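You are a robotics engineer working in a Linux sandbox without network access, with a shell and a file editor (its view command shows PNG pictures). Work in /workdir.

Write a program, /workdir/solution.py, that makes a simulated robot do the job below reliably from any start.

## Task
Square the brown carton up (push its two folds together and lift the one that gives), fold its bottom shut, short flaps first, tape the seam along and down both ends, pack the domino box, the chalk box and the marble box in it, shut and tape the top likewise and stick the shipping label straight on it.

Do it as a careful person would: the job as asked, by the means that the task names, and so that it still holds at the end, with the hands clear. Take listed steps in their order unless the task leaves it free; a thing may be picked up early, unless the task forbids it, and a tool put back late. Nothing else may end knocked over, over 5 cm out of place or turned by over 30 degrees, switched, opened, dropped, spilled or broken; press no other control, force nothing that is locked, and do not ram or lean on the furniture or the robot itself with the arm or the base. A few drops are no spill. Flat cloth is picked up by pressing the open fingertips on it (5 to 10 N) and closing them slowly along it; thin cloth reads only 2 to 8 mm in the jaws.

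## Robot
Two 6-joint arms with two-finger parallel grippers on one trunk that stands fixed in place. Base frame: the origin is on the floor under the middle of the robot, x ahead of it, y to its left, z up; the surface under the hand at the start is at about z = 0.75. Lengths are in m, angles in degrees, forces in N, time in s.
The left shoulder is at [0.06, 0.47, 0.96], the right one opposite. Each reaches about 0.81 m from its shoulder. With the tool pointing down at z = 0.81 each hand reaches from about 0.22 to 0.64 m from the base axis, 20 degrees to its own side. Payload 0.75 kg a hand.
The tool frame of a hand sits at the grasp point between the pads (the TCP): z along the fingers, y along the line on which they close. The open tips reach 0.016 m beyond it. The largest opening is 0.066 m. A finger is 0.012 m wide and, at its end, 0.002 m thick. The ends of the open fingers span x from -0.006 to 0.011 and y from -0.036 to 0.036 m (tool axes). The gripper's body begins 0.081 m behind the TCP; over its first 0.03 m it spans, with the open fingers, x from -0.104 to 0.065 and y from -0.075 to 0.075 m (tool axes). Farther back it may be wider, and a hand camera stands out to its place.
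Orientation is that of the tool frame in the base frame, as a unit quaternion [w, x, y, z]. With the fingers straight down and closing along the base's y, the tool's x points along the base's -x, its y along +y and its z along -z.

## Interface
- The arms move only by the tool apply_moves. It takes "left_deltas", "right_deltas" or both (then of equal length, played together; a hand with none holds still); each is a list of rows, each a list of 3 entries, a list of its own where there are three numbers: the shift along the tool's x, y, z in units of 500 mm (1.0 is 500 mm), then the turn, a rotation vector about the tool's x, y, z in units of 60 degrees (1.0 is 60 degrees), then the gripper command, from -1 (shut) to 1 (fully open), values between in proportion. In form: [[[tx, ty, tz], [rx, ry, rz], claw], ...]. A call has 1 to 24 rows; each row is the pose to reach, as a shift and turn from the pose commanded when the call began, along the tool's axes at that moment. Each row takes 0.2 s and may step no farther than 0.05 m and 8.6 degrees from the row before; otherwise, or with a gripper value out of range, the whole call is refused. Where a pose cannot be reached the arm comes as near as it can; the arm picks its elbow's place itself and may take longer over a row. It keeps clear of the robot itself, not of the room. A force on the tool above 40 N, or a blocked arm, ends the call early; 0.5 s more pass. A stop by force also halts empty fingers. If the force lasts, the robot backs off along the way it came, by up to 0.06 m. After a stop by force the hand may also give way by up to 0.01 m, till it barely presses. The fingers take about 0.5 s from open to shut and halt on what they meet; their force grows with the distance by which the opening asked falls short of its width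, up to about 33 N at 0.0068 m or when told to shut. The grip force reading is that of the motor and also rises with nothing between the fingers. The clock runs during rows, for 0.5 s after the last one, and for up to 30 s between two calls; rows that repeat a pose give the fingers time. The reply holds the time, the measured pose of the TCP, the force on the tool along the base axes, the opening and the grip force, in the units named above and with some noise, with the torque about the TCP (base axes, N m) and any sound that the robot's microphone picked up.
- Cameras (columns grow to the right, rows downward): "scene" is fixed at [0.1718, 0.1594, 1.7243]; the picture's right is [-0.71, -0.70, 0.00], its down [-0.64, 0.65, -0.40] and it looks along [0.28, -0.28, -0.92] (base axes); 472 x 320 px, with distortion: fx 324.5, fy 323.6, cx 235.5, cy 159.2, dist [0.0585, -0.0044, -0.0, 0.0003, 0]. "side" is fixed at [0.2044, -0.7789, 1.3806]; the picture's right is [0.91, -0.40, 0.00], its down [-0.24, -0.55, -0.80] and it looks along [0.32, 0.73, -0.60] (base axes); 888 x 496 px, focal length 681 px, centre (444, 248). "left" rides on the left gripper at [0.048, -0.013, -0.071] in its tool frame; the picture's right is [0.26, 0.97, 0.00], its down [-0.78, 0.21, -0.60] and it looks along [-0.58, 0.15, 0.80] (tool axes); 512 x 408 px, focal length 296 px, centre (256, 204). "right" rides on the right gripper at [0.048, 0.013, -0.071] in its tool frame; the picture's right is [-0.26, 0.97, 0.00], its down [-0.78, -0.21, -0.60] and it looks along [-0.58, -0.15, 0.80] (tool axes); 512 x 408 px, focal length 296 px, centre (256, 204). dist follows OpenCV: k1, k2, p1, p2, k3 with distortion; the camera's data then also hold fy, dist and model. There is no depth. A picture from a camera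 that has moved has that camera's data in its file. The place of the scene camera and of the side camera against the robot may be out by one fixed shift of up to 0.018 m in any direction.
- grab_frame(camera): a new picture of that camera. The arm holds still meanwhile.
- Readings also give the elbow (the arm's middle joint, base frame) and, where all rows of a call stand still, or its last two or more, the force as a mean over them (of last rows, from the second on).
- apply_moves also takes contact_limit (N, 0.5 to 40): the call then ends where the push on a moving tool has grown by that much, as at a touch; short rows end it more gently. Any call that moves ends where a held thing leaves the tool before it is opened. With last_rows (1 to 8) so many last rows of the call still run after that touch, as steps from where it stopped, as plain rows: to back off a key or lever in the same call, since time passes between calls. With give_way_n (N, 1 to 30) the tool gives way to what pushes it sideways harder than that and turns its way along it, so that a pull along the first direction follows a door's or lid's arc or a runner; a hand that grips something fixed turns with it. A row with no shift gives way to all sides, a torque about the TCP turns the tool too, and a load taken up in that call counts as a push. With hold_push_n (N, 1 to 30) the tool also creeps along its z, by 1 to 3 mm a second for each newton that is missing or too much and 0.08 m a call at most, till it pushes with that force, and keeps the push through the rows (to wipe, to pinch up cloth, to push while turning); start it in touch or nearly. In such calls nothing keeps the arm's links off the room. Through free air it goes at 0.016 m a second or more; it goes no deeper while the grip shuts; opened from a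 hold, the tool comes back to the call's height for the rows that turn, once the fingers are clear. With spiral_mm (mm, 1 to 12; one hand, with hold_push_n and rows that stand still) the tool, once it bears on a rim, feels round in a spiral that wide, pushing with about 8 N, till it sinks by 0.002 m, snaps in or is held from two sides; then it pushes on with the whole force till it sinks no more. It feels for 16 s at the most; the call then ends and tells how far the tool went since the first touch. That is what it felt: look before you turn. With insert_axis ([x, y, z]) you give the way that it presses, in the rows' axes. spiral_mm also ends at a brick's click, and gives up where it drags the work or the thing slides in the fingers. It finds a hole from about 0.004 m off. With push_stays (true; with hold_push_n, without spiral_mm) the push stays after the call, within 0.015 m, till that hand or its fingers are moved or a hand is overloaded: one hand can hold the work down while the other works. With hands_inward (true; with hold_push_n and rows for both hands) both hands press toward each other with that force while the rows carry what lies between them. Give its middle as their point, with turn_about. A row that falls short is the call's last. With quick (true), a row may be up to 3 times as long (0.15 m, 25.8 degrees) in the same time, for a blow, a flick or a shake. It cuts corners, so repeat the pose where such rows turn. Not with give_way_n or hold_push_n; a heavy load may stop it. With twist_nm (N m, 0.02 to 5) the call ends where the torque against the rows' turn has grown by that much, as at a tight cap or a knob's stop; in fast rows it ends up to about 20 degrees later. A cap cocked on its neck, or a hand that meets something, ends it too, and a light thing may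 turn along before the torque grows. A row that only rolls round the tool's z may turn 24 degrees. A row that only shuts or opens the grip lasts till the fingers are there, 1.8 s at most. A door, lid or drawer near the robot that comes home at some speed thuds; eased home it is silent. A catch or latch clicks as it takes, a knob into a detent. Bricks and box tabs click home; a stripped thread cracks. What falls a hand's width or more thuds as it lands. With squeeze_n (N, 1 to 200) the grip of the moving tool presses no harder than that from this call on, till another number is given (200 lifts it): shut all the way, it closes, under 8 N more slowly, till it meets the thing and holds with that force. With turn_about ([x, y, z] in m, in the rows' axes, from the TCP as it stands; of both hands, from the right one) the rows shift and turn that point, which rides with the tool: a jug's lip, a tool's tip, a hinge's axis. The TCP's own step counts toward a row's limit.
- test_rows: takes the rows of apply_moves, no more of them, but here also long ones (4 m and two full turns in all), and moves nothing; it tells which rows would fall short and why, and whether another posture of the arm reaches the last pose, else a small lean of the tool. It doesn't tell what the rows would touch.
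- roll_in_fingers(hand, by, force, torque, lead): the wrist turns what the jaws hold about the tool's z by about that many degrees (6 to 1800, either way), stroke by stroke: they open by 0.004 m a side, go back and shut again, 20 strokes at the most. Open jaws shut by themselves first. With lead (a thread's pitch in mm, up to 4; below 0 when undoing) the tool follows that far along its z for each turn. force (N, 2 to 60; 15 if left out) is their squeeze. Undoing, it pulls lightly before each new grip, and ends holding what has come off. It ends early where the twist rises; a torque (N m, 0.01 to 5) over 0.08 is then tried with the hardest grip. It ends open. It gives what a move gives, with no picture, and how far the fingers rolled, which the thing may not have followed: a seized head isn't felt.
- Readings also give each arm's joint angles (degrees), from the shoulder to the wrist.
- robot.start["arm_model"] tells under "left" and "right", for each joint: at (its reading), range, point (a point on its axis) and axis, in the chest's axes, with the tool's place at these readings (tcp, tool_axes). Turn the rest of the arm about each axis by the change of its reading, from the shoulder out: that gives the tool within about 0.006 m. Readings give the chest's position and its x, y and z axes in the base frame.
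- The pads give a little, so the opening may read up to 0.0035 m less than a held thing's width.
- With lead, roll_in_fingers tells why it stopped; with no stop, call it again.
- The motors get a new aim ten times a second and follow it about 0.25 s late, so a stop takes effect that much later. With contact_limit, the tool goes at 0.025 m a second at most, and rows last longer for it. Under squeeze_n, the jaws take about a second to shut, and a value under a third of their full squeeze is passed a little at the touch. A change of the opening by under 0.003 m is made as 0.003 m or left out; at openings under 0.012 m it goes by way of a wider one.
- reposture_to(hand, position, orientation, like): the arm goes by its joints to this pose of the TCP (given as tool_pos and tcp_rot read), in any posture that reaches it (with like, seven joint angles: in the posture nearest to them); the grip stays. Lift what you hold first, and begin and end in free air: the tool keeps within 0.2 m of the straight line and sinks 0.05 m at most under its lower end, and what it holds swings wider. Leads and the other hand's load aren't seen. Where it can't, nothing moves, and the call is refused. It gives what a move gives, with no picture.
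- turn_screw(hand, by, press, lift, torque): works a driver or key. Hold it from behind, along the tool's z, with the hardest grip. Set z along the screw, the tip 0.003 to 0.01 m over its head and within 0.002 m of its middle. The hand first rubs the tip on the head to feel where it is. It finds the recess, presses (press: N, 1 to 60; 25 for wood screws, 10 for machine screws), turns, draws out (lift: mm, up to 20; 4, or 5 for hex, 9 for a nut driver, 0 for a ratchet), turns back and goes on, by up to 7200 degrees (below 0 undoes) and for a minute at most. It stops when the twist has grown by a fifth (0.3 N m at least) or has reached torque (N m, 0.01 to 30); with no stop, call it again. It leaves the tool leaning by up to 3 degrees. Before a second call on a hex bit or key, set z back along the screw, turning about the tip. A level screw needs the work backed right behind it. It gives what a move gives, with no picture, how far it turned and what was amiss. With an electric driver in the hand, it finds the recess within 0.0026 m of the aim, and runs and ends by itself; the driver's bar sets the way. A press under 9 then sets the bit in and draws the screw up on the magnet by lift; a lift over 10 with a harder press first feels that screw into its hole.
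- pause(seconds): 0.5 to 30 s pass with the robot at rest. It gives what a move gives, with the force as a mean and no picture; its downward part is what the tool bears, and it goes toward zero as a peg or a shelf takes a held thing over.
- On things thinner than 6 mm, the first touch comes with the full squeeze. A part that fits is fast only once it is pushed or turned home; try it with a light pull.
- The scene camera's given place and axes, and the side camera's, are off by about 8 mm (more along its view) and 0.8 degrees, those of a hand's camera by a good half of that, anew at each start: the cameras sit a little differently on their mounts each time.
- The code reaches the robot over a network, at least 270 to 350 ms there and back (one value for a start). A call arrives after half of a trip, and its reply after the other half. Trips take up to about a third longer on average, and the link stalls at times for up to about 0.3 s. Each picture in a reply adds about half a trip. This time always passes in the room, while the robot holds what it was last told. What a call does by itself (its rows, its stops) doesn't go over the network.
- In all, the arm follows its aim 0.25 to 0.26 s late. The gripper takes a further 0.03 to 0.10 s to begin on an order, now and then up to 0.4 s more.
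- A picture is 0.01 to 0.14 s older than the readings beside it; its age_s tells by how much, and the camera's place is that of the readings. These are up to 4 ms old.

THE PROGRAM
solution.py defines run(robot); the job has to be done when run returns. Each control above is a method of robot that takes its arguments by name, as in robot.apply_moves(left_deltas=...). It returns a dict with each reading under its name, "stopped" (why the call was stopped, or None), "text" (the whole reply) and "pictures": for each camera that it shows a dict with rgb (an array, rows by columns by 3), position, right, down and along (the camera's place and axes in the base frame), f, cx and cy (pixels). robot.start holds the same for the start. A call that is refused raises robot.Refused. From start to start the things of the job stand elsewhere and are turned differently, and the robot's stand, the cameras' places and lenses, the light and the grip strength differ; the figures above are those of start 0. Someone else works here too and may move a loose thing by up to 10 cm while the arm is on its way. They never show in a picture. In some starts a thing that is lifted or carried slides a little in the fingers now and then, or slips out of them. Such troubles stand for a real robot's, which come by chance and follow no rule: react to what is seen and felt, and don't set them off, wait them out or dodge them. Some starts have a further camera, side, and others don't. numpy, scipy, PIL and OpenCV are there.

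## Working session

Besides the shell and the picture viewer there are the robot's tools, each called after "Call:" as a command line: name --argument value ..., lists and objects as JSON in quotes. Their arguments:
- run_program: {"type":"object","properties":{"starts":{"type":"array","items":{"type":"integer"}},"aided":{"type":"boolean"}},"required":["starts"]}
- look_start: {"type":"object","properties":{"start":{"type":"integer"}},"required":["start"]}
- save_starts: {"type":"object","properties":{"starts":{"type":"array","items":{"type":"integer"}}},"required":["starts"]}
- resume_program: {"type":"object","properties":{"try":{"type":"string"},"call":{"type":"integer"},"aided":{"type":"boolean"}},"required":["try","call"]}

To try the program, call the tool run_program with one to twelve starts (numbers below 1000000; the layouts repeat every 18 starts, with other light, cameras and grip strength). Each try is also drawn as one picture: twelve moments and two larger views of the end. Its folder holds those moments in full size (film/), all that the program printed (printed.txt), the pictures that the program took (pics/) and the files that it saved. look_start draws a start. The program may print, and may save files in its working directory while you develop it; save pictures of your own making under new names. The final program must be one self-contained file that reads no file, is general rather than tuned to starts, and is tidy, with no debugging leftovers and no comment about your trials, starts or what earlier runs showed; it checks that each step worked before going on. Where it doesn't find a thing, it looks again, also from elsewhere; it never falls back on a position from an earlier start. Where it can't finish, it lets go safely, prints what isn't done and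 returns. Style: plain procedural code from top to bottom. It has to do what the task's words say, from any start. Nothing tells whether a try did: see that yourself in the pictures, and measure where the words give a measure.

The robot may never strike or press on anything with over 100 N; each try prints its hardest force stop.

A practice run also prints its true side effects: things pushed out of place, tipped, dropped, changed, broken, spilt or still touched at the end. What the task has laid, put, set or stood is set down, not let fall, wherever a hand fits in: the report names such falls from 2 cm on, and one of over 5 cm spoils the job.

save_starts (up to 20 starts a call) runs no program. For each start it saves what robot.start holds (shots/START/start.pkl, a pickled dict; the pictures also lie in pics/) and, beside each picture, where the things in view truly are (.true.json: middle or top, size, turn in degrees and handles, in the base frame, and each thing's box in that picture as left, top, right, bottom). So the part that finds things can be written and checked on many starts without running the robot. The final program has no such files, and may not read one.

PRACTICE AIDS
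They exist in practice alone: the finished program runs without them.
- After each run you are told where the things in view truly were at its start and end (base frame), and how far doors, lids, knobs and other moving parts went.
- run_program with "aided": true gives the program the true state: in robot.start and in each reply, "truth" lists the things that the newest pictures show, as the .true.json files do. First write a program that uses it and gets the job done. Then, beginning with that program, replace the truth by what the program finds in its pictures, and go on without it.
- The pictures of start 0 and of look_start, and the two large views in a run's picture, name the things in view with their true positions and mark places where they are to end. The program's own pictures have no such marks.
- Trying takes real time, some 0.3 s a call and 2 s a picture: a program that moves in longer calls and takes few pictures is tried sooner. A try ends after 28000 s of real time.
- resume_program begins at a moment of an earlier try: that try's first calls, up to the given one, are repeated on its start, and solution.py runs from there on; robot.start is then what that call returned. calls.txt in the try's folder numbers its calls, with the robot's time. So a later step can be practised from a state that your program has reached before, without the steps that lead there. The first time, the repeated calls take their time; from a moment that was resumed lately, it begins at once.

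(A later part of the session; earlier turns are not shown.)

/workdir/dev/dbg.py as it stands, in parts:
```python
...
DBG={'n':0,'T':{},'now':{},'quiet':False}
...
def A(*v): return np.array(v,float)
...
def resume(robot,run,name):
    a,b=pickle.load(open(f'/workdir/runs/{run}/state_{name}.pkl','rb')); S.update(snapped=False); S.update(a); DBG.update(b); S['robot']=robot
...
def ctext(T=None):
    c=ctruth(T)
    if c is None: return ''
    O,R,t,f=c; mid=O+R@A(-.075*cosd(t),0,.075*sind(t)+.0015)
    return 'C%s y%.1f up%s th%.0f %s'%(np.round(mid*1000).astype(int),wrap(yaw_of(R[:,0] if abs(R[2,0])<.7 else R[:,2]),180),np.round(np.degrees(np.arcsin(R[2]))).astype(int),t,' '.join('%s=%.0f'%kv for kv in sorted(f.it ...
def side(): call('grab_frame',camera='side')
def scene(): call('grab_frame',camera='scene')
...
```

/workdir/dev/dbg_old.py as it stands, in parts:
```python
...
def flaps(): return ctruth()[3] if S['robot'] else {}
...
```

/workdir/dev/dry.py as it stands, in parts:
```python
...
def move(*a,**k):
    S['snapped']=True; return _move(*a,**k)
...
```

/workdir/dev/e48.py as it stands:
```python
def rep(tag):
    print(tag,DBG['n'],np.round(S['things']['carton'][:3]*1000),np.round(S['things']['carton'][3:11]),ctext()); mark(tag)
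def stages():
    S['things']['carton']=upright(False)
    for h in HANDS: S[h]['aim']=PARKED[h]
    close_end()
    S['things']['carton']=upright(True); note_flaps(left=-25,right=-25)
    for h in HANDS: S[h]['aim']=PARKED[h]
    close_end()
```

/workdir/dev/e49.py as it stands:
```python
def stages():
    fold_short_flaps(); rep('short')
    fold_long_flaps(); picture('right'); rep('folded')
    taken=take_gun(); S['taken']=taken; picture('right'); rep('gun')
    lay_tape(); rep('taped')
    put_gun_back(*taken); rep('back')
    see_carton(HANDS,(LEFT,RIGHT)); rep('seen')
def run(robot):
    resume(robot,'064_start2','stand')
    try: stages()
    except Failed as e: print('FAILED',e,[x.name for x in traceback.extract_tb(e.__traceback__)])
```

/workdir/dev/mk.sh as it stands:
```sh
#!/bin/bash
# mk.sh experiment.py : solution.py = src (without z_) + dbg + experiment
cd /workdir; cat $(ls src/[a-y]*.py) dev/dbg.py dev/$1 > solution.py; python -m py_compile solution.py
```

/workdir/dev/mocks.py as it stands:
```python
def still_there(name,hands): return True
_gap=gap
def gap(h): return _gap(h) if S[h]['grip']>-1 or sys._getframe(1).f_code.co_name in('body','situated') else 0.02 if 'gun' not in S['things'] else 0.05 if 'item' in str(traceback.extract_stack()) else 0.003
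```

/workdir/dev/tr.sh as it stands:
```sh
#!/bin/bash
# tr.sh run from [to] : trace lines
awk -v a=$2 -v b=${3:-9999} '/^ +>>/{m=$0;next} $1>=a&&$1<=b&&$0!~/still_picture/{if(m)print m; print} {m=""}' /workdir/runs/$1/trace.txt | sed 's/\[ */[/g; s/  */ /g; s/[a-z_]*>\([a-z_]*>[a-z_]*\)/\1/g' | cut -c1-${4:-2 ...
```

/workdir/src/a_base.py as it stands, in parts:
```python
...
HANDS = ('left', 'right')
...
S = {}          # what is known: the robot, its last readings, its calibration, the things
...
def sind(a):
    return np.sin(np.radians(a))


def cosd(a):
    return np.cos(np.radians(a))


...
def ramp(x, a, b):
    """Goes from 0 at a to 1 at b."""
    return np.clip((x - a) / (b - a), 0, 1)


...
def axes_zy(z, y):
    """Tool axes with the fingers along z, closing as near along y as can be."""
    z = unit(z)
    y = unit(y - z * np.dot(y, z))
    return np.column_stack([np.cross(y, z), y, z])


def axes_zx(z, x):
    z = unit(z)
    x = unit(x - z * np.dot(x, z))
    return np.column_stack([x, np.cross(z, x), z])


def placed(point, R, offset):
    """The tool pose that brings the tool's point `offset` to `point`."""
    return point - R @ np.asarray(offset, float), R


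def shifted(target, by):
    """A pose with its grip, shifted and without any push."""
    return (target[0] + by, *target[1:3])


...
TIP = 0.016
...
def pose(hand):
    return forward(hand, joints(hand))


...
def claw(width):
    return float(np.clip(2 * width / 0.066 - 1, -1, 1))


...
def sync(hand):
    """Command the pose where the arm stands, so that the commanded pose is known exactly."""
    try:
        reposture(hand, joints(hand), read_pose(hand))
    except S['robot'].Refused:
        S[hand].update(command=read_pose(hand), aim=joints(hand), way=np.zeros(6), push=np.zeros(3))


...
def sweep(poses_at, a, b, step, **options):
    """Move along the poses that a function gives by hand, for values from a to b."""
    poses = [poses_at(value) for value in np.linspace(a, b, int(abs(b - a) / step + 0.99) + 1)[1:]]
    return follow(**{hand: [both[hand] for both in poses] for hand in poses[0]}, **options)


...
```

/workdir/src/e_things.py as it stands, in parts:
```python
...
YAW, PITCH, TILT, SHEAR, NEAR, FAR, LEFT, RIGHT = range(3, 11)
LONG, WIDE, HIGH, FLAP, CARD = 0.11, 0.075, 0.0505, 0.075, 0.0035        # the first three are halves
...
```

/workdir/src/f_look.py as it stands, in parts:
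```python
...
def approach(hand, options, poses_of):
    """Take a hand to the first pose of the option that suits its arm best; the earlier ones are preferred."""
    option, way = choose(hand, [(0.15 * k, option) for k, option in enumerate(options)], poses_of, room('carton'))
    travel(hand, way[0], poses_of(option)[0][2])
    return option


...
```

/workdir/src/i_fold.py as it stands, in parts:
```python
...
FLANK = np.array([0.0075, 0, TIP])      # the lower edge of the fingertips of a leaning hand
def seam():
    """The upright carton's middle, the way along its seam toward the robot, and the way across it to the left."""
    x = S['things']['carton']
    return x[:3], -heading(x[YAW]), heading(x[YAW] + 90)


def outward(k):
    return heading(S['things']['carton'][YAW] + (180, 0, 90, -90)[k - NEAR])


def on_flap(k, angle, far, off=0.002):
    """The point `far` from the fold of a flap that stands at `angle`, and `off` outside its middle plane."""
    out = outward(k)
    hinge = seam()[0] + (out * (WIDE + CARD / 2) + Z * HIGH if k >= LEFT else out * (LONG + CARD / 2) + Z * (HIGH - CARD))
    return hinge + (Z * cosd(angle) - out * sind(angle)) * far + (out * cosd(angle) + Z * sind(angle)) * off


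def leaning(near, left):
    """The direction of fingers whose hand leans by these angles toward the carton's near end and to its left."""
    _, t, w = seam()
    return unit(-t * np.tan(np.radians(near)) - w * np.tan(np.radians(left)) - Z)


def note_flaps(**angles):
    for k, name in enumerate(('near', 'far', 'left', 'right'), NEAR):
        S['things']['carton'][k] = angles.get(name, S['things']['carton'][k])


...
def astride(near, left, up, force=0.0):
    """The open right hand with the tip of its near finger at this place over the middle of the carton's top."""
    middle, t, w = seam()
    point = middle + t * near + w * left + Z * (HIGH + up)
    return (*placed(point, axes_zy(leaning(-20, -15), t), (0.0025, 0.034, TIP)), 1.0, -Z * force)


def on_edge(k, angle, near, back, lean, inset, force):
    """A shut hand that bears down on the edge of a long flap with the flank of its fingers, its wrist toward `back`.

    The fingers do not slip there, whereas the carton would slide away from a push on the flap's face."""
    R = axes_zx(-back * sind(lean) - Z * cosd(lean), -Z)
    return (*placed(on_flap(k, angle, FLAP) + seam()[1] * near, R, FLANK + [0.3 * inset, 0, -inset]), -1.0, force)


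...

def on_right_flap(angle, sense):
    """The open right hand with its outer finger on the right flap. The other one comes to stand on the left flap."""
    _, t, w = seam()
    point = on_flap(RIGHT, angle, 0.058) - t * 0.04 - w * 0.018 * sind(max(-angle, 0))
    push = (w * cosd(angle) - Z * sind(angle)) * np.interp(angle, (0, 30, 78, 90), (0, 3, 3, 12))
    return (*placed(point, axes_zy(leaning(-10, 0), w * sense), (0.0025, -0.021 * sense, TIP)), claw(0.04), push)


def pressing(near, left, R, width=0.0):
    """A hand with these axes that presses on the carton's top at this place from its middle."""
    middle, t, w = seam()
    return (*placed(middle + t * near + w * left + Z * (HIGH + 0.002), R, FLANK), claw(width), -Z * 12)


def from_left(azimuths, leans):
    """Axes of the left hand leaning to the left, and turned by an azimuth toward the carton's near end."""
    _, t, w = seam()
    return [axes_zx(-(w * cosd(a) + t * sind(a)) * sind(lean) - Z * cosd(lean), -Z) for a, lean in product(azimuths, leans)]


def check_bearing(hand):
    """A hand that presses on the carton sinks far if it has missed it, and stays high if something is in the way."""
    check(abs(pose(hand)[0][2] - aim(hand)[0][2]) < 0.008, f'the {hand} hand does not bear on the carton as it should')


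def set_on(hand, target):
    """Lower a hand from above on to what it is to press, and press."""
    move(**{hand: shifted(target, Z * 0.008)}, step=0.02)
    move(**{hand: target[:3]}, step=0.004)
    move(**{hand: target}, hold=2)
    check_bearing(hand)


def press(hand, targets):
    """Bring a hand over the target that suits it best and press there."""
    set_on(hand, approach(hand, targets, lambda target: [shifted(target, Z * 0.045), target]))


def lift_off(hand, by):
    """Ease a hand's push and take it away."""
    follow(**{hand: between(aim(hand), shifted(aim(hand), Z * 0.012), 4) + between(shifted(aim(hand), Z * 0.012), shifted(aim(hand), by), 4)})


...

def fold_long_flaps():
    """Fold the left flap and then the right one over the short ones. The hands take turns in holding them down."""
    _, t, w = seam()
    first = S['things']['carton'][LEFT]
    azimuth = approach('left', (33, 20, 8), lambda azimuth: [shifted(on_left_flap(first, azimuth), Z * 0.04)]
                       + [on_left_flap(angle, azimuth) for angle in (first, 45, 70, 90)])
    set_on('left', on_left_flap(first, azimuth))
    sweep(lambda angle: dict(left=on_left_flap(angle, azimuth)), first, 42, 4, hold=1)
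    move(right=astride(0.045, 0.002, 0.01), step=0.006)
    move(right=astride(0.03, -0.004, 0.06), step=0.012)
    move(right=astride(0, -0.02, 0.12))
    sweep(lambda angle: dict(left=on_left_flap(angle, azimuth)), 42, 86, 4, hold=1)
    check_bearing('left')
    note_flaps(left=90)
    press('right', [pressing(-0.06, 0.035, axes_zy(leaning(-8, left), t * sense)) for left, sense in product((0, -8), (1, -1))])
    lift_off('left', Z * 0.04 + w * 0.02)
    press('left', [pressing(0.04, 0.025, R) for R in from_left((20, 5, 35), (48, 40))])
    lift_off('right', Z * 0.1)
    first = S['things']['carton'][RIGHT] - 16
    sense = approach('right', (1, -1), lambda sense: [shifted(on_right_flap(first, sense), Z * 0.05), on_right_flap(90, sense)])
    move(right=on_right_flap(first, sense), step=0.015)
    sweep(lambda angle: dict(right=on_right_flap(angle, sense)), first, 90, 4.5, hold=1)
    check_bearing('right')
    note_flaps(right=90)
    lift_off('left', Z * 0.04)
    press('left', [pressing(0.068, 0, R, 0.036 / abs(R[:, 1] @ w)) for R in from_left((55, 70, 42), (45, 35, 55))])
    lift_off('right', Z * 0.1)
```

```bash
cd /workdir && python - <<'E'
f='src/i_fold.py'
s=open(f).read()
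s=s.replace("lift_off('right', Z * 0.1)","lift_off('right')").replace("lift_off('left', Z * 0.04)\n","lift_off('left')\n").replace("lift_off('left', Z * 0.04 + w * 0.02)","lift_off('left')")
s=s.replace("def lift_off(hand, by):","def lift_off(hand, by=Z * 0.045):").replace("pressing(-0.06, 0.035, axes_zy(leaning(-8, left)","pressing(-0.055, 0.035, axes_zy(leaning(0, left)")
open(f,'w').write(s)
E
python dev/dry.py e48.py $(cat dev/all.txt) 2>&1 | grep -v 'lay_tape:1..  q5=1' | cut -c1-220 | head -50; bash dev/mk.sh e49.py
```

```text
009_start0
    close_end:114>fold_long_flaps:139>press:101>approach:129 arms=8 [[54, 40, 56, 37, 50, -53]]
    close_end:114>fold_long_flaps:139>press:101>set_on:93 arms=10 [[54, 41, 60, 40, 45, -58]]
    close_end:114>fold_long_flaps:140>lift_off:106 arms=6 [[39, 35, 52, 0, 93, -29]]
    close_end:114>fold_long_flaps:142>approach:129 arms=11 [[29, 14, 74, 8, 98, 51]]
    close_end:114>fold_long_flaps:139>press:101>approach:129 arms=8 [[54, 43, 63, 44, 41, -63]]
    close_end:114>fold_long_flaps:139>press:101>set_on:93 arms=10 [[54, 46, 65, 48, 37, -69]]
    close_end:114>fold_long_flaps:140>lift_off:106 arms=6 [[39, 36, 64, 0, 80, -29]]
    close_end:114>fold_long_flaps:142>approach:129 arms=12 [[26, 12, 94, 8, 81, 46]]
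    ok, robot time 414 cpu 4
009_start1
    close_end:114>fold_long_flaps:139>press:101>approach:129 arms=8 [[54, 40, 56, 37, 49, -53]]
    close_end:114>fold_long_flaps:139>press:101>set_on:93 arms=10 [[54, 41, 60, 40, 45, -58]]
    close_end:114>fold_long_flaps:140>lift_off:106 arms=6 [[39, 35, 53, 0, 93, -29]]
    close_end:114>fold_long_flaps:142>approach:129 arms=11 [[29, 14, 74, 8, 97, 51]]
    close_end:114>fold_long_flaps:139>press:101>approach:129 arms=8 [[54, 44, 63, 44, 41, -64]]
    close_end:114>fold_long_flaps:139>press:101>set_on:93 arms=10 [[54, 46, 65, 48, 37, -69]]
    close_end:114>fold_long_flaps:140>lift_off:106 arms=6 [[39, 36, 65, 0, 80, -29]]
    close_end:114>fold_long_flaps:142>approach:129 arms=12 [[26, 12, 94, 8, 81, 46]]
    ok, robot time 413 cpu 3
060_start2
    close_end:114>fold_long_flaps:139>press:101>approach:129 arms=8 [[54, 40, 55, 36, 50, -53]]
    close_end:114>fold_long_flaps:139>press:101>set_on:93 arms=10 [[54, 41, 60, 40, 45, -58]]
    close_end:114>fold_long_flaps:140>lift_off:106 arms=6 [[39, 35, 51, 0, 94, -29]]
    close_end:114>fold_long_flaps:142>approach:129 arms=11 [[29, 14, 73, 8, 99, 51]]
    close_end:114>fold_long_flaps:139>press:101>approach:129 arms=8 [[54, 43, 63, 43, 41, -63]]
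    close_end:114>fold_long_flaps:139>press:101>set_on:93 arms=10 [[54, 46, 65, 48, 38, -68]]
    close_end:114>fold_long_flaps:140>lift_off:106 arms=6 [[39, 36, 64, 0, 81, -29]]
    close_end:114>fold_long_flaps:142>approach:129 arms=12 [[26, 12, 93, 8, 82, 47]]
    ok, robot time 412 cpu 4
060_start3
    close_end:114>fold_long_flaps:139>press:101>approach:129 arms=8 [[54, 40, 55, 37, 50, -53]]
    close_end:114>fold_long_flaps:139>press:101>set_on:93 arms=10 [[54, 41, 60, 40, 45, -58]]
    close_end:114>fold_long_flaps:140>lift_off:106 arms=6 [[39, 35, 52, 0, 93, -29]]
    close_end:114>fold_long_flaps:142>approach:129 arms=11 [[29, 14, 74, 8, 98, 51]]
    close_end:114>fold_long_flaps:139>press:101>approach:129 arms=8 [[54, 43, 63, 44, 41, -63]]
    close_end:114>fold_long_flaps:139>press:101>set_on:93 arms=10 [[54, 46, 65, 48, 38, -69]]
    close_end:114>fold_long_flaps:140>lift_off:106 arms=6 [[39, 36, 64, 0, 80, -29]]
    close_end:114>fold_long_flaps:142>approach:129 arms=12 [[26, 12, 94, 8, 81, 46]]
    ok, robot time 412 cpu 3
060_start4
    close_end:114>fold_long_flaps:139>press:101>approach:129 arms=8 [[54, 40, 55, 36, 50, -53]]
    close_end:114>fold_long_flaps:139>press:101>set_on:93 arms=10 [[54, 41, 60, 40, 45, -58]]
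    close_end:114>fold_long_flaps:140>lift_off:106 arms=6 [[39, 35, 52, 0, 94, -29]]
    close_end:114>fold_long_flaps:142>approach:129 arms=11 [[29, 14, 73, 8, 98, 51]]
    close_end:114>fold_long_flaps:139>press:101>approach:129 arms=8 [[54, 43, 63, 44, 41, -63]]
    close_end:114>fold_long_flaps:139>press:101>set_on:93 arms=10 [[54, 46, 65, 48, 38, -68]]
    close_end:114>fold_long_flaps:140>lift_off:106 arms=6 [[39, 36, 64, 0, 81, -29]]
    close_end:114>fold_long_flaps:142>approach:129 arms=12 [[26, 12, 93, 8, 81, 47]]
    ok, robot time 411 cpu 3
```

```bash
cd /workdir && python - <<'E'
f='src/i_fold.py'
s=open(f).read()
s=s.replace("[pressing(-0.055, 0.035, axes_zy(leaning(0, left), t * sense)) for left, sense in product((0, -8), (1, -1))]","[pressing(-0.055, 0.035, axes_zy(leaning(-6, left), w)) for left in (0, -8)]")
s=s.replace("pressing(0.04, 0.025, R) for R in from_left((20, 5, 35), (48, 40))","pressing(0.045, 0.025, R) for R in from_left((25, 12, 38), (48, 40))")
s=s.replace("def on_right_flap(angle, sense):","def on_right_flap(angle):").replace("axes_zy(leaning(-10, 0), w * sense), (0.0025, -0.021 * sense, TIP)","axes_zy(leaning(-10, 0), w), (0.0025, -0.021, TIP)")
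s=s.replace("""    sense = approach('right', (1, -1), lambda sense: [shifted(on_right_flap(first, sense), Z * 0.05), on_right_flap(90, sense)])
    move(right=on_right_flap(first, sense), step=0.015)
    sweep(lambda angle: dict(right=on_right_flap(angle, sense)), first, 90, 4.5, hold=1)
""","""    approach('right', [0], lambda _: [shifted(on_right_flap(first), Z * 0.05), on_right_flap(90)])
    move(right=on_right_flap(first), step=0.015)
    sweep(lambda angle: dict(right=on_right_flap(angle)), first, 90, 4.5, hold=1)
""")
open(f,'w').write(s)
E
python dev/dry.py e48.py $(cat dev/all.txt) 2>&1 | grep -v 'lay_tape:1..  q5=1' | cut -c1-220 | head -30; bash dev/mk.sh e49.py
```

```text
009_start0
    ok, robot time 410 cpu 3
009_start1
    ok, robot time 409 cpu 3
060_start2
    ok, robot time 410 cpu 3
060_start3
    ok, robot time 409 cpu 3
060_start4
    ok, robot time 409 cpu 3
060_start5
    ok, robot time 409 cpu 3
060_start6
    ok, robot time 410 cpu 3
009_start7
    ok, robot time 410 cpu 3
060_start8
    ok, robot time 409 cpu 3
```

Call:
resume_program --try "064_start2" --call 84 --aided true

```text
start 2: the program ran to its end; ended at 270 s after 36 calls; force stops 0; side effects: parcel is still touched; parcel left bottom is still touched; parcel right bottom is still touched; parcel back bottom is still touched; parcel front bottom is still touched; picture: runs/068_start2/film.png
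truly, at the start (base frame, m): brown carton middle [0.44, -0.13, 0.752], turned -105.0 degrees; domino box middle [0.317, 0.127, 0.773], turned -94.0 degrees; brown carton inside top [0.397, -0.118, 0.828], turned -105.0 degrees; chalk box middle [0.407, 0.101, 0.77], turned -87.0 degrees; marble box middle [0.414, 0.21, 0.778], turned -83.0 degrees; shipping label middle [0.532, 0.123, 0.831], turned -91.0 degrees; brown carton front bottom flap middle [0.354, -0.106, 0.752], turned to 0.0 degrees (shut 90.0, open 0.0); brown carton left bottom flap middle [0.367, -0.073, 0.758], turned to 0.0 degrees (shut 90.0, open 0.0); brown carton back bottom flap middle [0.314, -0.251, 0.761], turned to 0.0 degrees (shut 90.0, open 0.0); brown carton left wall middle [0.449, -0.096, 0.758], turned to 2.0 degrees (shut 90.0, open 0.0); black packing board middle [0.433, 0.16, 0.753], turned -91.0 degrees; brown carton back wall middle [0.4, -0.274, 0.761], turned to 178.0 degrees (shut 90.0, open 0.0); brown carton left top flap middle [0.531, -0.118, 0.758], turned to 0.0 degrees (shut 90.0, open 0.0); brown carton front top flap middle [0.525, -0.153, 0.752], turned to 0.0 degrees (shut 90.0, open 0.0); label feeder middle [0.558, 0.123, 0.793], turned -91.0 degrees; brown carton back top flap middle [0.486, -0.298, 0.761], turned to 0.0 degrees (shut 90.0, open 0.0)
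truly, at the end (base frame, m): brown carton middle [0.372, -0.173, 0.876], turned -23.0 degrees; domino box middle [0.317, 0.127, 0.773], turned -94.0 degrees; brown carton inside top [0.403, -0.101, 0.919], turned -23.0 degrees; chalk box middle [0.407, 0.101, 0.77], turned -87.0 degrees; marble box middle [0.414, 0.21, 0.778], turned -83.0 degrees; shipping label middle [0.532, 0.123, 0.831], turned -91.0 degrees; brown carton left bottom flap middle [0.336, -0.075, 0.912], turned to 104.2 degrees (shut 90.0, open 0.0); brown carton front bottom flap middle [0.374, -0.17, 0.965], turned to 1.5 degrees (shut 90.0, open 0.0); brown carton right bottom flap middle [0.474, -0.13, 0.917], turned to 96.2 degrees (shut 90.0, open 0.0); brown carton left wall middle [0.302, -0.06, 0.874], turned to 87.4 degrees (shut 90.0, open 0.0); brown carton back bottom flap middle [0.424, -0.068, 0.924], turned to 90.5 degrees (shut 90.0, open 0.0); brown carton right wall middle [0.508, -0.147, 0.874], turned to 87.4 degrees (shut 90.0, open 0.0); brown carton back wall middle [0.438, -0.034, 0.872], turned to 92.6 degrees (shut 90.0, open 0.0); brown carton left top flap middle [0.302, -0.062, 0.789], turned to 0.6 degrees (shut 90.0, open 0.0); brown carton front top flap middle [0.371, -0.177, 0.788], turned to -2.6 degrees (shut 90.0, open 0.0); brown carton right top flap middle [0.507, -0.149, 0.789], turned to -0.0 degrees (shut 90.0, open 0.0)
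truly, parts that move: brown carton front bottom flap turns from 90 (shut) to 0 (open) degrees: 0 at the start, -1.2 to 1.5 on the way, 1.5 at the end; brown carton left bottom flap turns from 90 (shut) to 0 (open) degrees: 0 at the start, 0 to 104.2 on the way, 104.2 at the end; brown carton back bottom flap turns from 90 (shut) to 0 (open) degrees: 0 at the start, -1.5 to 90.5 on the way, 90.5 at the end; brown carton left wall turns from 90 (shut) to 0 (open) degrees: 2 at the start, 2 to 87.5 on the way, 87.4 at the end; brown carton back wall turns from 90 (shut) to 0 (open) degrees: 178 at the start, 92.5 to 178 on the way, 92.6 at the end; brown carton left top flap turns from 90 (shut) to 0 (open) degrees: 0 at the start, 0 to 0.6 on the way, 0.6 at the end; brown carton front top flap turns from 90 (shut) to 0 (open) degrees: 0 at the start, -2.6 to 1.8 on the way, -2.6 at the end; brown carton back top flap turns from 90 (shut) to 0 (open) degrees: 0 at the start, 0 to 2.3 on the way, 1 at the end
short 93 [ 389. -156.  882.] [-22.   0.   0.  94.  90.  90.  -1.   2.] C[ 383 -157  876] y-23.5 up[  0 -90   0] th88 lbo=102 rbo=100
FAILED the right hand does not bear on the carton as it should ['run', 'stages', 'fold_long_flaps', 'check_bearing', 'check']
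```

```bash
cd /workdir && bash dev/tr.sh 068_start2 99 126 250
```

```text
99 t=223 fold_long_flaps>set_on L [340 -55 1022] e[1 0 1] F[4 -3 9] g0.0 | C[383 -157 877] y-23.5 up[0 -90 0] th88 lbo=101 rbo=99
100 t=227 fold_long_flaps>sweep L [320 -104 1004] e[0 -1 0] F[-2 5 8] g0.0 | C[383 -158 876] y-23.4 up[0 -90 0] th87 babo=41 lbo=101 rbo=98
101 t=228 fold_long_flaps R [384 -150 948] e[1 0 1] F[0 0 -4] g66.1 | C[383 -158 876] y-23.5 up[0 -90 0] th88 babo=42 lbo=83 rbo=88
102 t=230 fold_long_flaps R [394 -163 998] e[-1 -1 1] F[0 2 -4] g66.1 | C[383 -158 876] y-23.5 up[0 -90 0] th88 babo=42 lbo=84 rbo=88
103 t=232 fold_long_flaps R [416 -189 1057] e[0 -1 0] F[-7 -4 -3] g66.1 | C[383 -158 876] y-23.5 up[0 -90 0] th88 babo=42 lbo=84 rbo=88
104 t=235 fold_long_flaps>sweep L [310 -130 950] e[0 1 -2] F[-1 2 7] g0.0 | C[383 -156 876] y-23.9 up[0 -90 0] th87 babo=86 bat=2 lbo=89 rbo=90
105 t=238 press>approach>travel R [461 -148 995] e[0 0 0] F[-10 -8 -4] g0.0 | C[383 -156 876] y-23.9 up[0 -90 0] th87 babo=86 bat=2 lbo=89 rbo=90
106 t=240 press>set_on R [462 -147 958] e[1 0 0] F[9 6 1] g0.0 | C[383 -156 876] y-24.0 up[0 -90 0] th87 babo=86 lbo=89 rbo=90
107 t=241 press>set_on R [462 -147 954] e[0 1 4] F[10 7 2] g0.0 | C[383 -156 876] y-24.0 up[0 -90 0] th87 babo=86 lbo=89 rbo=90
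108 t=243 press>set_on R [461 -148 948] e[0 0 -2] F[4 4 10] g0.0 | C[382 -156 876] y-24.2 up[0 -90 0] th88 babo=90 lbo=90 rbo=90
109 t=245 fold_long_flaps>lift_off L [309 -132 997] e[-1 -1 0] F[0 0 -4] g0.0 | C[382 -157 876] y-24.2 up[0 -90 0] th88 babo=90 lbo=90 rbo=90
110 t=248 press>approach>travel L [273 -143 1263] e[1 0 -2] F[1 0 -4] g0.0 | C[382 -157 876] y-24.2 up[0 -90 0] th88 babo=90 lbo=90 rbo=90
111 t=249 press>approachtravel>reposture | C[382 -157 876] y-24.2 up[0 -90 0] th88 babo=90 lbo=90 rbo=90
112 t=252 press>approach>travel L [355 -109 995] e[-1 1 -1] F[-6 8 -1] g0.0 | C[382 -157 876] y-24.1 up[0 -90 0] th88 babo=90 lbo=90 rbo=90
113 t=253 press>set_on L [356 -110 959] e[0 -1 0] F[1 -1 2] g0.0 | C[382 -157 876] y-24.2 up[0 -90 0] th88 babo=90 lbo=90 rbo=90
114 t=254 press>set_on L [356 -109 952] e[0 0 1] F[1 -1 3] g0.0 | C[382 -157 876] y-24.2 up[0 -90 0] th88 babo=90 lbo=90 rbo=90
115 t=256 press>set_on L [356 -109 951] e[0 0 0] F[5 -7 22] g0.0 | C[382 -157 876] y-24.2 up[0 -90 0] th88 babo=90 lbo=90 rbo=90
116 t=258 fold_long_flaps>lift_off R [461 -147 996] e[-1 1 1] F[-10 -7 -4] g0.0 | C[382 -158 876] y-24.1 up[0 -90 0] th88 babo=90 lbo=90 rbo=90
117 t=261 approach>travel R [402 -243 1057] e[0 0 3] F[8 5 3] g40.0 | C[382 -158 876] y-24.1 up[0 -90 0] th88 babo=90 lbo=90 rbo=90
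118 t=263 fold_long_flaps R [403 -244 1008] e[0 0 4] F[0 0 3] g40.0 | C[382 -158 876] y-24.1 up[0 -90 0] th88 babo=90 lbo=90 rbo=90
119 t=269 fold_long_flaps>sweep R [430 -174 936] e[-1 -2 -14] F[3 0 11] g40.0 | C[405 -104 874] y-22.9 up[0 -88 -2] th87 babo=90 ft=-3 lbo=104 rbo=96
120 t=270 fold_long_flaps>sweep R [430 -174 936] e[-1 -2 -14] F[3 0 13] g40.0 | C[405 -104 874] y-22.9 up[0 -88 -2] th87 babo=90 ft=-3 lbo=104 rbo=96
```

```bash
cd /workdir && cat > dev/e50.py <<'E'
def run(robot):
    resume(robot,'068_start2','short'); S['read']=robot.start; DBG['n']=118; note_flaps(left=90)
    for h in HANDS: sync(h)
    _,t,w=seam(); S['left']['grip']=-1.0; S['right']['grip']=claw(0.04)
    p,R=pose('left'); move(left=(p,R,-1.0,-Z*12),hold=2)
    for a in (-14,-5,0,4,8,12,17,23,30,38,46):
        move(right=on_right_flap(a),hold=1); scene(); side()
        print(a,[np.round(A(t,w,Z)@(pose(h)[0]-seam()[0])*1000) for h in HANDS],[np.round(A(t,w,Z)@S['read'][h+'_wrist_force']) for h in HANDS],DBG['T'].get('brown carton front bottom flap',{}).get('now'),ctext())
E
bash dev/mk.sh e50.py; ls runs/068_start2/pics | grep -c side
```

```text
0
```

```bash
cd /workdir && sed -i 's/scene(); side()/scene()/' dev/e50.py && sed -i 's/^def side(): .*/def side():\n    if "side" in DBG.get("cams",()): call("grab_frame",camera="side")/' dev/dbg.py && bash dev/mk.sh e50.py
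```

```text
(no output)
```

Call:
resume_program --try "068_start2" --call 118 --aided true

```text
start 2: the program ran to its end; ended at 287 s after 25 calls; force stops 0; side effects: parcel left bottom is still touched; parcel front bottom is still touched; parcel back bottom is still touched; picture: runs/069_start2/film.png
truly, at the start (base frame, m): brown carton middle [0.44, -0.13, 0.752], turned -105.0 degrees; domino box middle [0.317, 0.127, 0.773], turned -94.0 degrees; brown carton inside top [0.397, -0.118, 0.828], turned -105.0 degrees; chalk box middle [0.407, 0.101, 0.77], turned -87.0 degrees; marble box middle [0.414, 0.21, 0.778], turned -83.0 degrees; shipping label middle [0.532, 0.123, 0.831], turned -91.0 degrees; brown carton front bottom flap middle [0.354, -0.106, 0.752], turned to 0.0 degrees (shut 90.0, open 0.0); brown carton left bottom flap middle [0.367, -0.073, 0.758], turned to 0.0 degrees (shut 90.0, open 0.0); brown carton back bottom flap middle [0.314, -0.251, 0.761], turned to 0.0 degrees (shut 90.0, open 0.0); brown carton left wall middle [0.449, -0.096, 0.758], turned to 2.0 degrees (shut 90.0, open 0.0); black packing board middle [0.433, 0.16, 0.753], turned -91.0 degrees; brown carton back wall middle [0.4, -0.274, 0.761], turned to 178.0 degrees (shut 90.0, open 0.0); brown carton left top flap middle [0.531, -0.118, 0.758], turned to 0.0 degrees (shut 90.0, open 0.0); brown carton front top flap middle [0.525, -0.153, 0.752], turned to 0.0 degrees (shut 90.0, open 0.0); label feeder middle [0.558, 0.123, 0.793], turned -91.0 degrees; brown carton back top flap middle [0.486, -0.298, 0.761], turned to 0.0 degrees (shut 90.0, open 0.0)
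truly, at the end (base frame, m): brown carton middle [0.369, -0.186, 0.876], turned -23.0 degrees; domino box middle [0.317, 0.127, 0.773], turned -94.0 degrees; brown carton inside top [0.399, -0.115, 0.921], turned -23.0 degrees; chalk box middle [0.407, 0.101, 0.77], turned -87.0 degrees; marble box middle [0.414, 0.21, 0.778], turned -83.0 degrees; shipping label middle [0.532, 0.123, 0.831], turned -91.0 degrees; brown carton left bottom flap middle [0.333, -0.089, 0.919], turned to 96.1 degrees (shut 90.0, open 0.0); brown carton front bottom flap middle [0.369, -0.185, 0.965], turned to 1.5 degrees (shut 90.0, open 0.0); brown carton back bottom flap middle [0.42, -0.082, 0.928], turned to 89.1 degrees (shut 90.0, open 0.0); brown carton left wall middle [0.299, -0.072, 0.876], turned to 87.4 degrees (shut 90.0, open 0.0); brown carton right bottom flap middle [0.47, -0.144, 0.923], turned to 89.7 degrees (shut 90.0, open 0.0); brown carton back wall middle [0.435, -0.047, 0.876], turned to 92.6 degrees (shut 90.0, open 0.0); brown carton right wall middle [0.505, -0.16, 0.876], turned to 87.4 degrees (shut 90.0, open 0.0); brown carton left top flap middle [0.299, -0.073, 0.791], turned to 0.0 degrees (shut 90.0, open 0.0); brown carton front top flap middle [0.368, -0.187, 0.788], turned to -1.4 degrees (shut 90.0, open 0.0); brown carton back top flap middle [0.433, -0.051, 0.788], turned to 6.1 degrees (shut 90.0, open 0.0)
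truly, parts that move: brown carton front bottom flap turns from 90 (shut) to 0 (open) degrees: 0 at the start, -1.2 to 5.5 on the way, 1.5 at the end; brown carton left bottom flap turns from 90 (shut) to 0 (open) degrees: 0 at the start, 0 to 101.8 on the way, 96.1 at the end; brown carton back bottom flap turns from 90 (shut) to 0 (open) degrees: 0 at the start, -1.5 to 90.3 on the way, 89.1 at the end; brown carton left wall turns from 90 (shut) to 0 (open) degrees: 2 at the start, 2 to 87.5 on the way, 87.4 at the end; brown carton back wall turns from 90 (shut) to 0 (open) degrees: 178 at the start, 92.5 to 178 on the way, 92.6 at the end; brown carton left top flap turns from 90 (shut) to 0 (open) degrees: 0 at the start, 0 to 0 on the way, 0 at the end; brown carton front top flap turns from 90 (shut) to 0 (open) degrees: 0 at the start, -1.7 to 1.8 on the way, -1.4 at the end; brown carton back top flap turns from 90 (shut) to 0 (open) degrees: 0 at the start, 0 to 14.4 on the way, 6.1 at the end
-14 [array([49., 32., 69.]), array([-45., -77., 122.])] [array([-6., -3., 14.]), array([0., 1., 0.])] -1.2 C[ 382 -158  876] y-24.1 up[  0 -90   0] th88 babo=90 lbo=90 rbo=90
-5 [array([50., 32., 69.]), array([-45., -64., 123.])] [array([-5., -3., 16.]), array([ 5., -7., -2.])] -1.2 C[ 382 -158  876] y-24.1 up[  0 -90   0] th88 babo=90 lbo=90 rbo=90
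0 [array([50., 32., 69.]), array([-45., -59., 123.])] [array([-4., -2., 15.]), array([ 5., -8., -3.])] 1.4 C[ 383 -156  876] y-24.2 up[  0 -90   0] th88 babo=90 bat=2 lbo=90 rbo=90
4 [array([50., 32., 69.]), array([-45., -55., 123.])] [array([-3., -2., 14.]), array([ 5., -9., -2.])] 3.2 C[ 384 -154  876] y-24.2 up[  0 -90   0] th88 babo=90 bat=4 fbo=3 lbo=90 rbo=90
8 [array([50., 32., 68.]), array([-46., -50., 124.])] [array([-3., -2., 14.]), array([ 4., -9., -2.])] 4.0 C[ 385 -151  876] y-24.1 up[  0 -90   0] th88 babo=90 bat=6 fbo=4 lbo=90 rbo=90
12 [array([50., 32., 68.]), array([-45., -47., 123.])] [array([-3., -1., 13.]), array([  4., -10.,  -2.])] 4.5 C[ 386 -149  876] y-24.0 up[  0 -90   0] th88 babo=90 bat=8 fbo=4 lbo=90 rbo=90
17 [array([50., 32., 68.]), array([-45., -42., 122.])] [array([-3., -1., 14.]), array([  4., -10.,  -1.])] 4.8 C[ 388 -145  876] y-23.7 up[  0 -90   0] th88 babo=90 bat=11 fbo=5 lbo=90 rbo=90
23 [array([50., 33., 68.]), array([-46., -36., 119.])] [array([ 1.,  1., 11.]), array([  5., -10.,  -2.])] 5.4 C[ 391 -141  875] y-22.9 up[  0 -89  -1] th87 babo=90 bat=13 fbo=5 lbo=90 rbo=90
30 [array([51., 33., 68.]), array([-46., -29., 116.])] [array([ 2.,  1., 12.]), array([  5., -11.,  -1.])] 5.5 C[ 394 -137  875] y-21.7 up[  0 -89  -1] th87 babo=90 bat=14 fbo=6 lbo=90 rbo=90
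38 [array([52., 32., 60.]), array([-43., -20., 110.])] [array([-0., -2.,  6.]), array([ 4., -6., -2.])] 1.4 C[ 401 -118  876] y-23.4 up[  0 -90   0] th88 babo=89 bat=5 lbo=95 rbo=90
46 [array([52., 33., 59.]), array([-44., -14., 105.])] [array([-2., -1.,  6.]), array([ 5., -9., -2.])] 1.5 C[ 402 -116  876] y-23.0 up[  0 -90   0] th87 babo=89 bat=6 lbo=96 rbo=90
```

```bash
cd /workdir
python - <<'E'
f='src/i_fold.py'
s=open(f).read()
a=s.index('def on_edge'); b=s.index('def pressing')
s=s[:a]+'''def on_edge(k, angle, near, azimuth, lean, force):
    """A shut hand that bears down on the edge of a long flap with the flank of its fingers, from that flap's side.

    The fingers do not slip there, whereas the carton would slide away from a push on the flap's face."""
    t = seam()[1]
    R = axes_zx(-(outward(k) * cosd(azimuth) + t * sind(azimuth)) * sind(lean) - Z * cosd(lean), -Z)
    return (*placed(on_flap(k, angle, FLAP) + t * near, R, FLANK + [0.0066, 0, -0.022]), -1.0, force)


def on_long_flap(k, angle, azimuth):
    """The left hand folding the left flap, or the right hand folding the right one till its tips are on the left one."""
    force = -np.interp(angle, (-25, 0), (2.5, 5)) * (Z + outward(k) * 0.3 * ramp(angle, 70, 45))
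    if k == LEFT:
        return on_edge(k, angle, 0.087, azimuth, 90 - 14 * ramp(angle, 45, 70), force)
    return on_edge(k, angle, -0.045, azimuth, 90 - 33 * ramp(angle, 30, 78), force - Z * 3 * ramp(angle, 72, 84))


'''+s[b:]
a=s.index('def fold_long_flaps')
s=s[:a]+'''def fold_long_flap(hand, k, azimuths, goal):
    """Set a hand on a long flap and fold it to an angle. Gives the function for that hand's further poses."""
    first = S['things']['carton'][k]
    azimuth = approach(hand, azimuths, lambda azimuth: [shifted(on_long_flap(k, first, azimuth), Z * 0.04)]
                       + [on_long_flap(k, angle, azimuth) for angle in (first, 45, 70, 85)])

    def poses_at(angle):
        return {hand: on_long_flap(k, angle, azimuth)}

    set_on(hand, poses_at(first)[hand])
    sweep(poses_at, first, goal, 4, hold=1)
    check_bearing(hand)
    return poses_at


def fold_long_flaps():
    """Fold the left flap and then the right one over the short ones. The hands take turns in holding them down."""
    w = seam()[2]
    poses_at = fold_long_flap('left', LEFT, (33, 20, 8), 42)
    move(right=astride(0.045, 0.002, 0.01), step=0.006)
    move(right=astride(0.03, -0.004, 0.06), step=0.012)
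    move(right=astride(0, -0.02, 0.12))
    sweep(poses_at, 42, 86, 4, hold=1)
    note_flaps(left=90)
    press('right', [pressing(-0.055, 0.035, axes_zy(leaning(-6, left), w)) for left in (0, -8)])
    lift_off('left')
    press('left', [pressing(0.045, 0.03, R) for R in from_left((25, 12, 38), (48, 40))])
    lift_off('right')
    fold_long_flap('right', RIGHT, (0, -15, 15), 84)
    note_flaps(right=90)
    lift_off('left')
    press('left', [pressing(0.068, 0, R, 0.036 / abs(R[:, 1] @ w)) for R in from_left((55, 70, 42), (45, 35, 55))])
    lift_off('right')
'''
open(f,'w').write(s)
E
python dev/dry.py e48.py $(cat dev/all.txt) 2>&1 | grep -v 'lay_tape:1..  q5=1' | cut -c1-220 | head -30; python dev/dry.py e48.py 060_start2:survey -v | sed -n 14,36p | cut -c1-150; bash dev/mk.sh e49.py
```

```text
009_start0
    ok, robot time 426 cpu 3
009_start1
    ok, robot time 426 cpu 3
060_start2
    ok, robot time 426 cpu 3
060_start3
    ok, robot time 424 cpu 3
060_start4
    ok, robot time 424 cpu 3
060_start5
    ok, robot time 425 cpu 3
060_start6
    ok, robot time 425 cpu 3
009_start7
    ok, robot time 426 cpu 3
060_start8
    ok, robot time 425 cpu 3
    close_end:114>fold_long_flaps:136>fold_long_flap:128  [[59, 31, 96, -31, -42, 24]]
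    close_end:114>fold_long_flaps:137  [[33, 20, 88, 26, 73, -45]]
    close_end:114>fold_long_flaps:138  [[31, 19, 80, 25, 82, -43]]
    close_end:114>fold_long_flaps:139  [[27, 20, 68, 24, 94, -42]]
    close_end:114>fold_long_flaps:140  [[62, 35, 89, -40, -26, 33]]
    close_end:114>fold_long_flaps:142>press:96>approach:129  [[36, 37, 47, 5, 99, 59]]
    close_end:114>fold_long_flaps:142>press:96>set_on:88  [[36, 37, 55, 5, 91, 58]]
    close_end:114>fold_long_flaps:142>press:96>set_on:89  [[36, 37, 56, 5, 90, 58]]
    close_end:114>fold_long_flaps:142>press:96>set_on:90  [[36, 37, 56, 5, 90, 58]]
    close_end:114>fold_long_flaps:143>lift_off:101  [[62, 31, 88, -51, -21, 44]]
    close_end:114>fold_long_flaps:144>press:96>approach:129  [[69, 21, 71, -20, -18, 4]]
    close_end:114>fold_long_flaps:144>press:96>approach:129  [[55, 36, 62, 34, 44, -48]]
    close_end:114>fold_long_flaps:144>press:96>set_on:88  [[55, 38, 66, 38, 39, -53]]
    close_end:114>fold_long_flaps:144>press:96>set_on:89  [[55, 38, 67, 39, 38, -54]]
    close_end:114>fold_long_flaps:144>press:96>set_on:90  [[55, 38, 67, 39, 38, -54]]
    close_end:114>fold_long_flaps:145>lift_off:101  [[36, 37, 47, 5, 99, 59]]
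    close_end:114>fold_long_flaps:146>fold_long_flap:121>approach:129  [[8, -1, 133, 112, 68, -136]]
    close_end:114>fold_long_flaps:146>fold_long_flap:127>set_on:88  [[8, 4, 135, 114, 71, -143]]
    close_end:114>fold_long_flaps:146>fold_long_flap:127>set_on:89  [[8, 6, 135, 115, 71, -145]]
    close_end:114>fold_long_flaps:146>fold_long_flap:127>set_on:90  [[8, 6, 135, 115, 71, -145]]
    close_end:114>fold_long_flaps:146>fold_long_flap:128  [[25, 11, 118, 85, 35, -111]]
    close_end:114>fold_long_flaps:148>lift_off:101  [[55, 36, 62, 34, 44, -48]]
    close_end:114>fold_long_flaps:149>press:96>approach:129  [[68, 35, 62, -13, 39, 18]]
```

Call:
resume_program --try "064_start2" --call 84 --aided true

```text
start 2: the program ran to its end; ended at 421 s after 98 calls; force stops 0; side effects: none; picture: runs/070_start2/film.png
truly, at the start (base frame, m): brown carton middle [0.44, -0.13, 0.752], turned -105.0 degrees; domino box middle [0.317, 0.127, 0.773], turned -94.0 degrees; brown carton inside top [0.397, -0.118, 0.828], turned -105.0 degrees; chalk box middle [0.407, 0.101, 0.77], turned -87.0 degrees; marble box middle [0.414, 0.21, 0.778], turned -83.0 degrees; shipping label middle [0.532, 0.123, 0.831], turned -91.0 degrees; brown carton front bottom flap middle [0.354, -0.106, 0.752], turned to 0.0 degrees (shut 90.0, open 0.0); brown carton left bottom flap middle [0.367, -0.073, 0.758], turned to 0.0 degrees (shut 90.0, open 0.0); brown carton back bottom flap middle [0.314, -0.251, 0.761], turned to 0.0 degrees (shut 90.0, open 0.0); brown carton left wall middle [0.449, -0.096, 0.758], turned to 2.0 degrees (shut 90.0, open 0.0); black packing board middle [0.433, 0.16, 0.753], turned -91.0 degrees; brown carton back wall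 middle [0.4, -0.274, 0.761], turned to 178.0 degrees (shut 90.0, open 0.0); brown carton left top flap middle [0.531, -0.118, 0.758], turned to 0.0 degrees (shut 90.0, open 0.0); brown carton front top flap middle [0.525, -0.153, 0.752], turned to 0.0 degrees (shut 90.0, open 0.0); label feeder middle [0.558, 0.123, 0.793], turned -91.0 degrees; brown carton back top flap middle [0.486, -0.298, 0.761], turned to 0.0 degrees (shut 90.0, open 0.0)
truly, at the end (base frame, m): brown carton middle [0.345, -0.224, 0.876], turned -25.0 degrees; domino box middle [0.317, 0.127, 0.773], turned -94.0 degrees; brown carton inside top [0.377, -0.155, 0.921], turned -25.0 degrees; chalk box middle [0.407, 0.101, 0.77], turned -87.0 degrees; marble box middle [0.414, 0.21, 0.778], turned -83.0 degrees; shipping label middle [0.532, 0.123, 0.831], turned -91.0 degrees; brown carton front bottom flap middle [0.361, -0.19, 0.927], turned to 90.3 degrees (shut 90.0, open 0.0); brown carton left bottom flap middle [0.312, -0.127, 0.923], turned to 90.0 degrees (shut 90.0, open 0.0); brown carton back bottom flap middle [0.399, -0.122, 0.927], turned to 90.3 degrees (shut 90.0, open 0.0); brown carton right bottom flap middle [0.448, -0.185, 0.923], turned to 90.0 degrees (shut 90.0, open 0.0); brown carton left wall middle [0.278, -0.109, 0.876], turned to 87.5 degrees (shut 90.0, open 0.0); brown carton back wall middle [0.415, -0.087, 0.876], turned to 92.5 degrees (shut 90.0, open 0.0); brown carton right wall middle [0.482, -0.202, 0.876], turned to 87.5 degrees (shut 90.0, open 0.0); brown carton front top flap middle [0.345, -0.224, 0.788], turned to 0.9 degrees (shut 90.0, open 0.0); brown carton left top flap middle [0.278, -0.109, 0.792], turned to 0.0 degrees (shut 90.0,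 open 0.0); brown carton back top flap middle [0.414, -0.088, 0.788], turned to 1.8 degrees (shut 90.0, open 0.0)
truly, parts that move: brown carton front bottom flap turns from 90 (shut) to 0 (open) degrees: 0 at the start, -1.2 to 90.3 on the way, 90.3 at the end; brown carton left bottom flap turns from 90 (shut) to 0 (open) degrees: 0 at the start, 0 to 105 on the way, 90 at the end; brown carton back bottom flap turns from 90 (shut) to 0 (open) degrees: 0 at the start, -1.5 to 90.3 on the way, 90.3 at the end; brown carton left wall turns from 90 (shut) to 0 (open) degrees: 2 at the start, 2 to 87.5 on the way, 87.5 at the end; brown carton back wall turns from 90 (shut) to 0 (open) degrees: 178 at the start, 92.5 to 178 on the way, 92.5 at the end; brown carton left top flap turns from 90 (shut) to 0 (open) degrees: 0 at the start, 0 to 0 on the way, 0 at the end; brown carton front top flap turns from 90 (shut) to 0 (open) degrees: 0 at the start, 0 to 5.3 on the way, 0.9 at the end; brown carton back top flap turns from 90 (shut) to 0 (open) degrees: 0 at the start, -2.7 to 2.8 on the way, 1.8 at the end
short 93 [ 389. -156.  882.] [-22.   0.   0.  94.  90.  90.  -1.   2.] C[ 381 -156  876] y-23.8 up[  0 -90   0] th88 lbo=102 rbo=102
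folded 128 [ 389. -156.  882.] [-22.   0.   0.  94.  90.  90.  90.  90.] C[ 379 -157  876] y-24.6 up[  0 -90   0] th88 babo=90 fbo=90 ft=2 lbo=90 rbo=90
gun 142 [ 389. -156.  882.] [-22.   0.   0.  94.  90.  90.  90.  90.] C[ 380 -157  876] y-24.7 up[  0 -90   0] th88 babo=90 fbo=90 lbo=90 rbo=90
taped 167 [ 389. -156.  882.] [-22.   0.   0.  94.  90.  90.  90.  90.] C[ 380 -156  876] y-24.6 up[  0 -90   0] th88 babo=90 fbo=90 lbo=90 rbo=90
back 176 [ 389. -156.  882.] [-22.   0.   0.  94.  90.  90.  90.  90.] C[ 380 -156  876] y-24.6 up[  0 -90   0] th88 fbo=90 lbo=90 rbo=90
seen 182 [ 386. -156.  879.] [-24.   0.   0.  94.  90.  90.  70.  11.] C[ 380 -156  876] y-24.7 up[  0 -90   0] th88 babo=90 fbo=90 lbo=90 rbo=90
```

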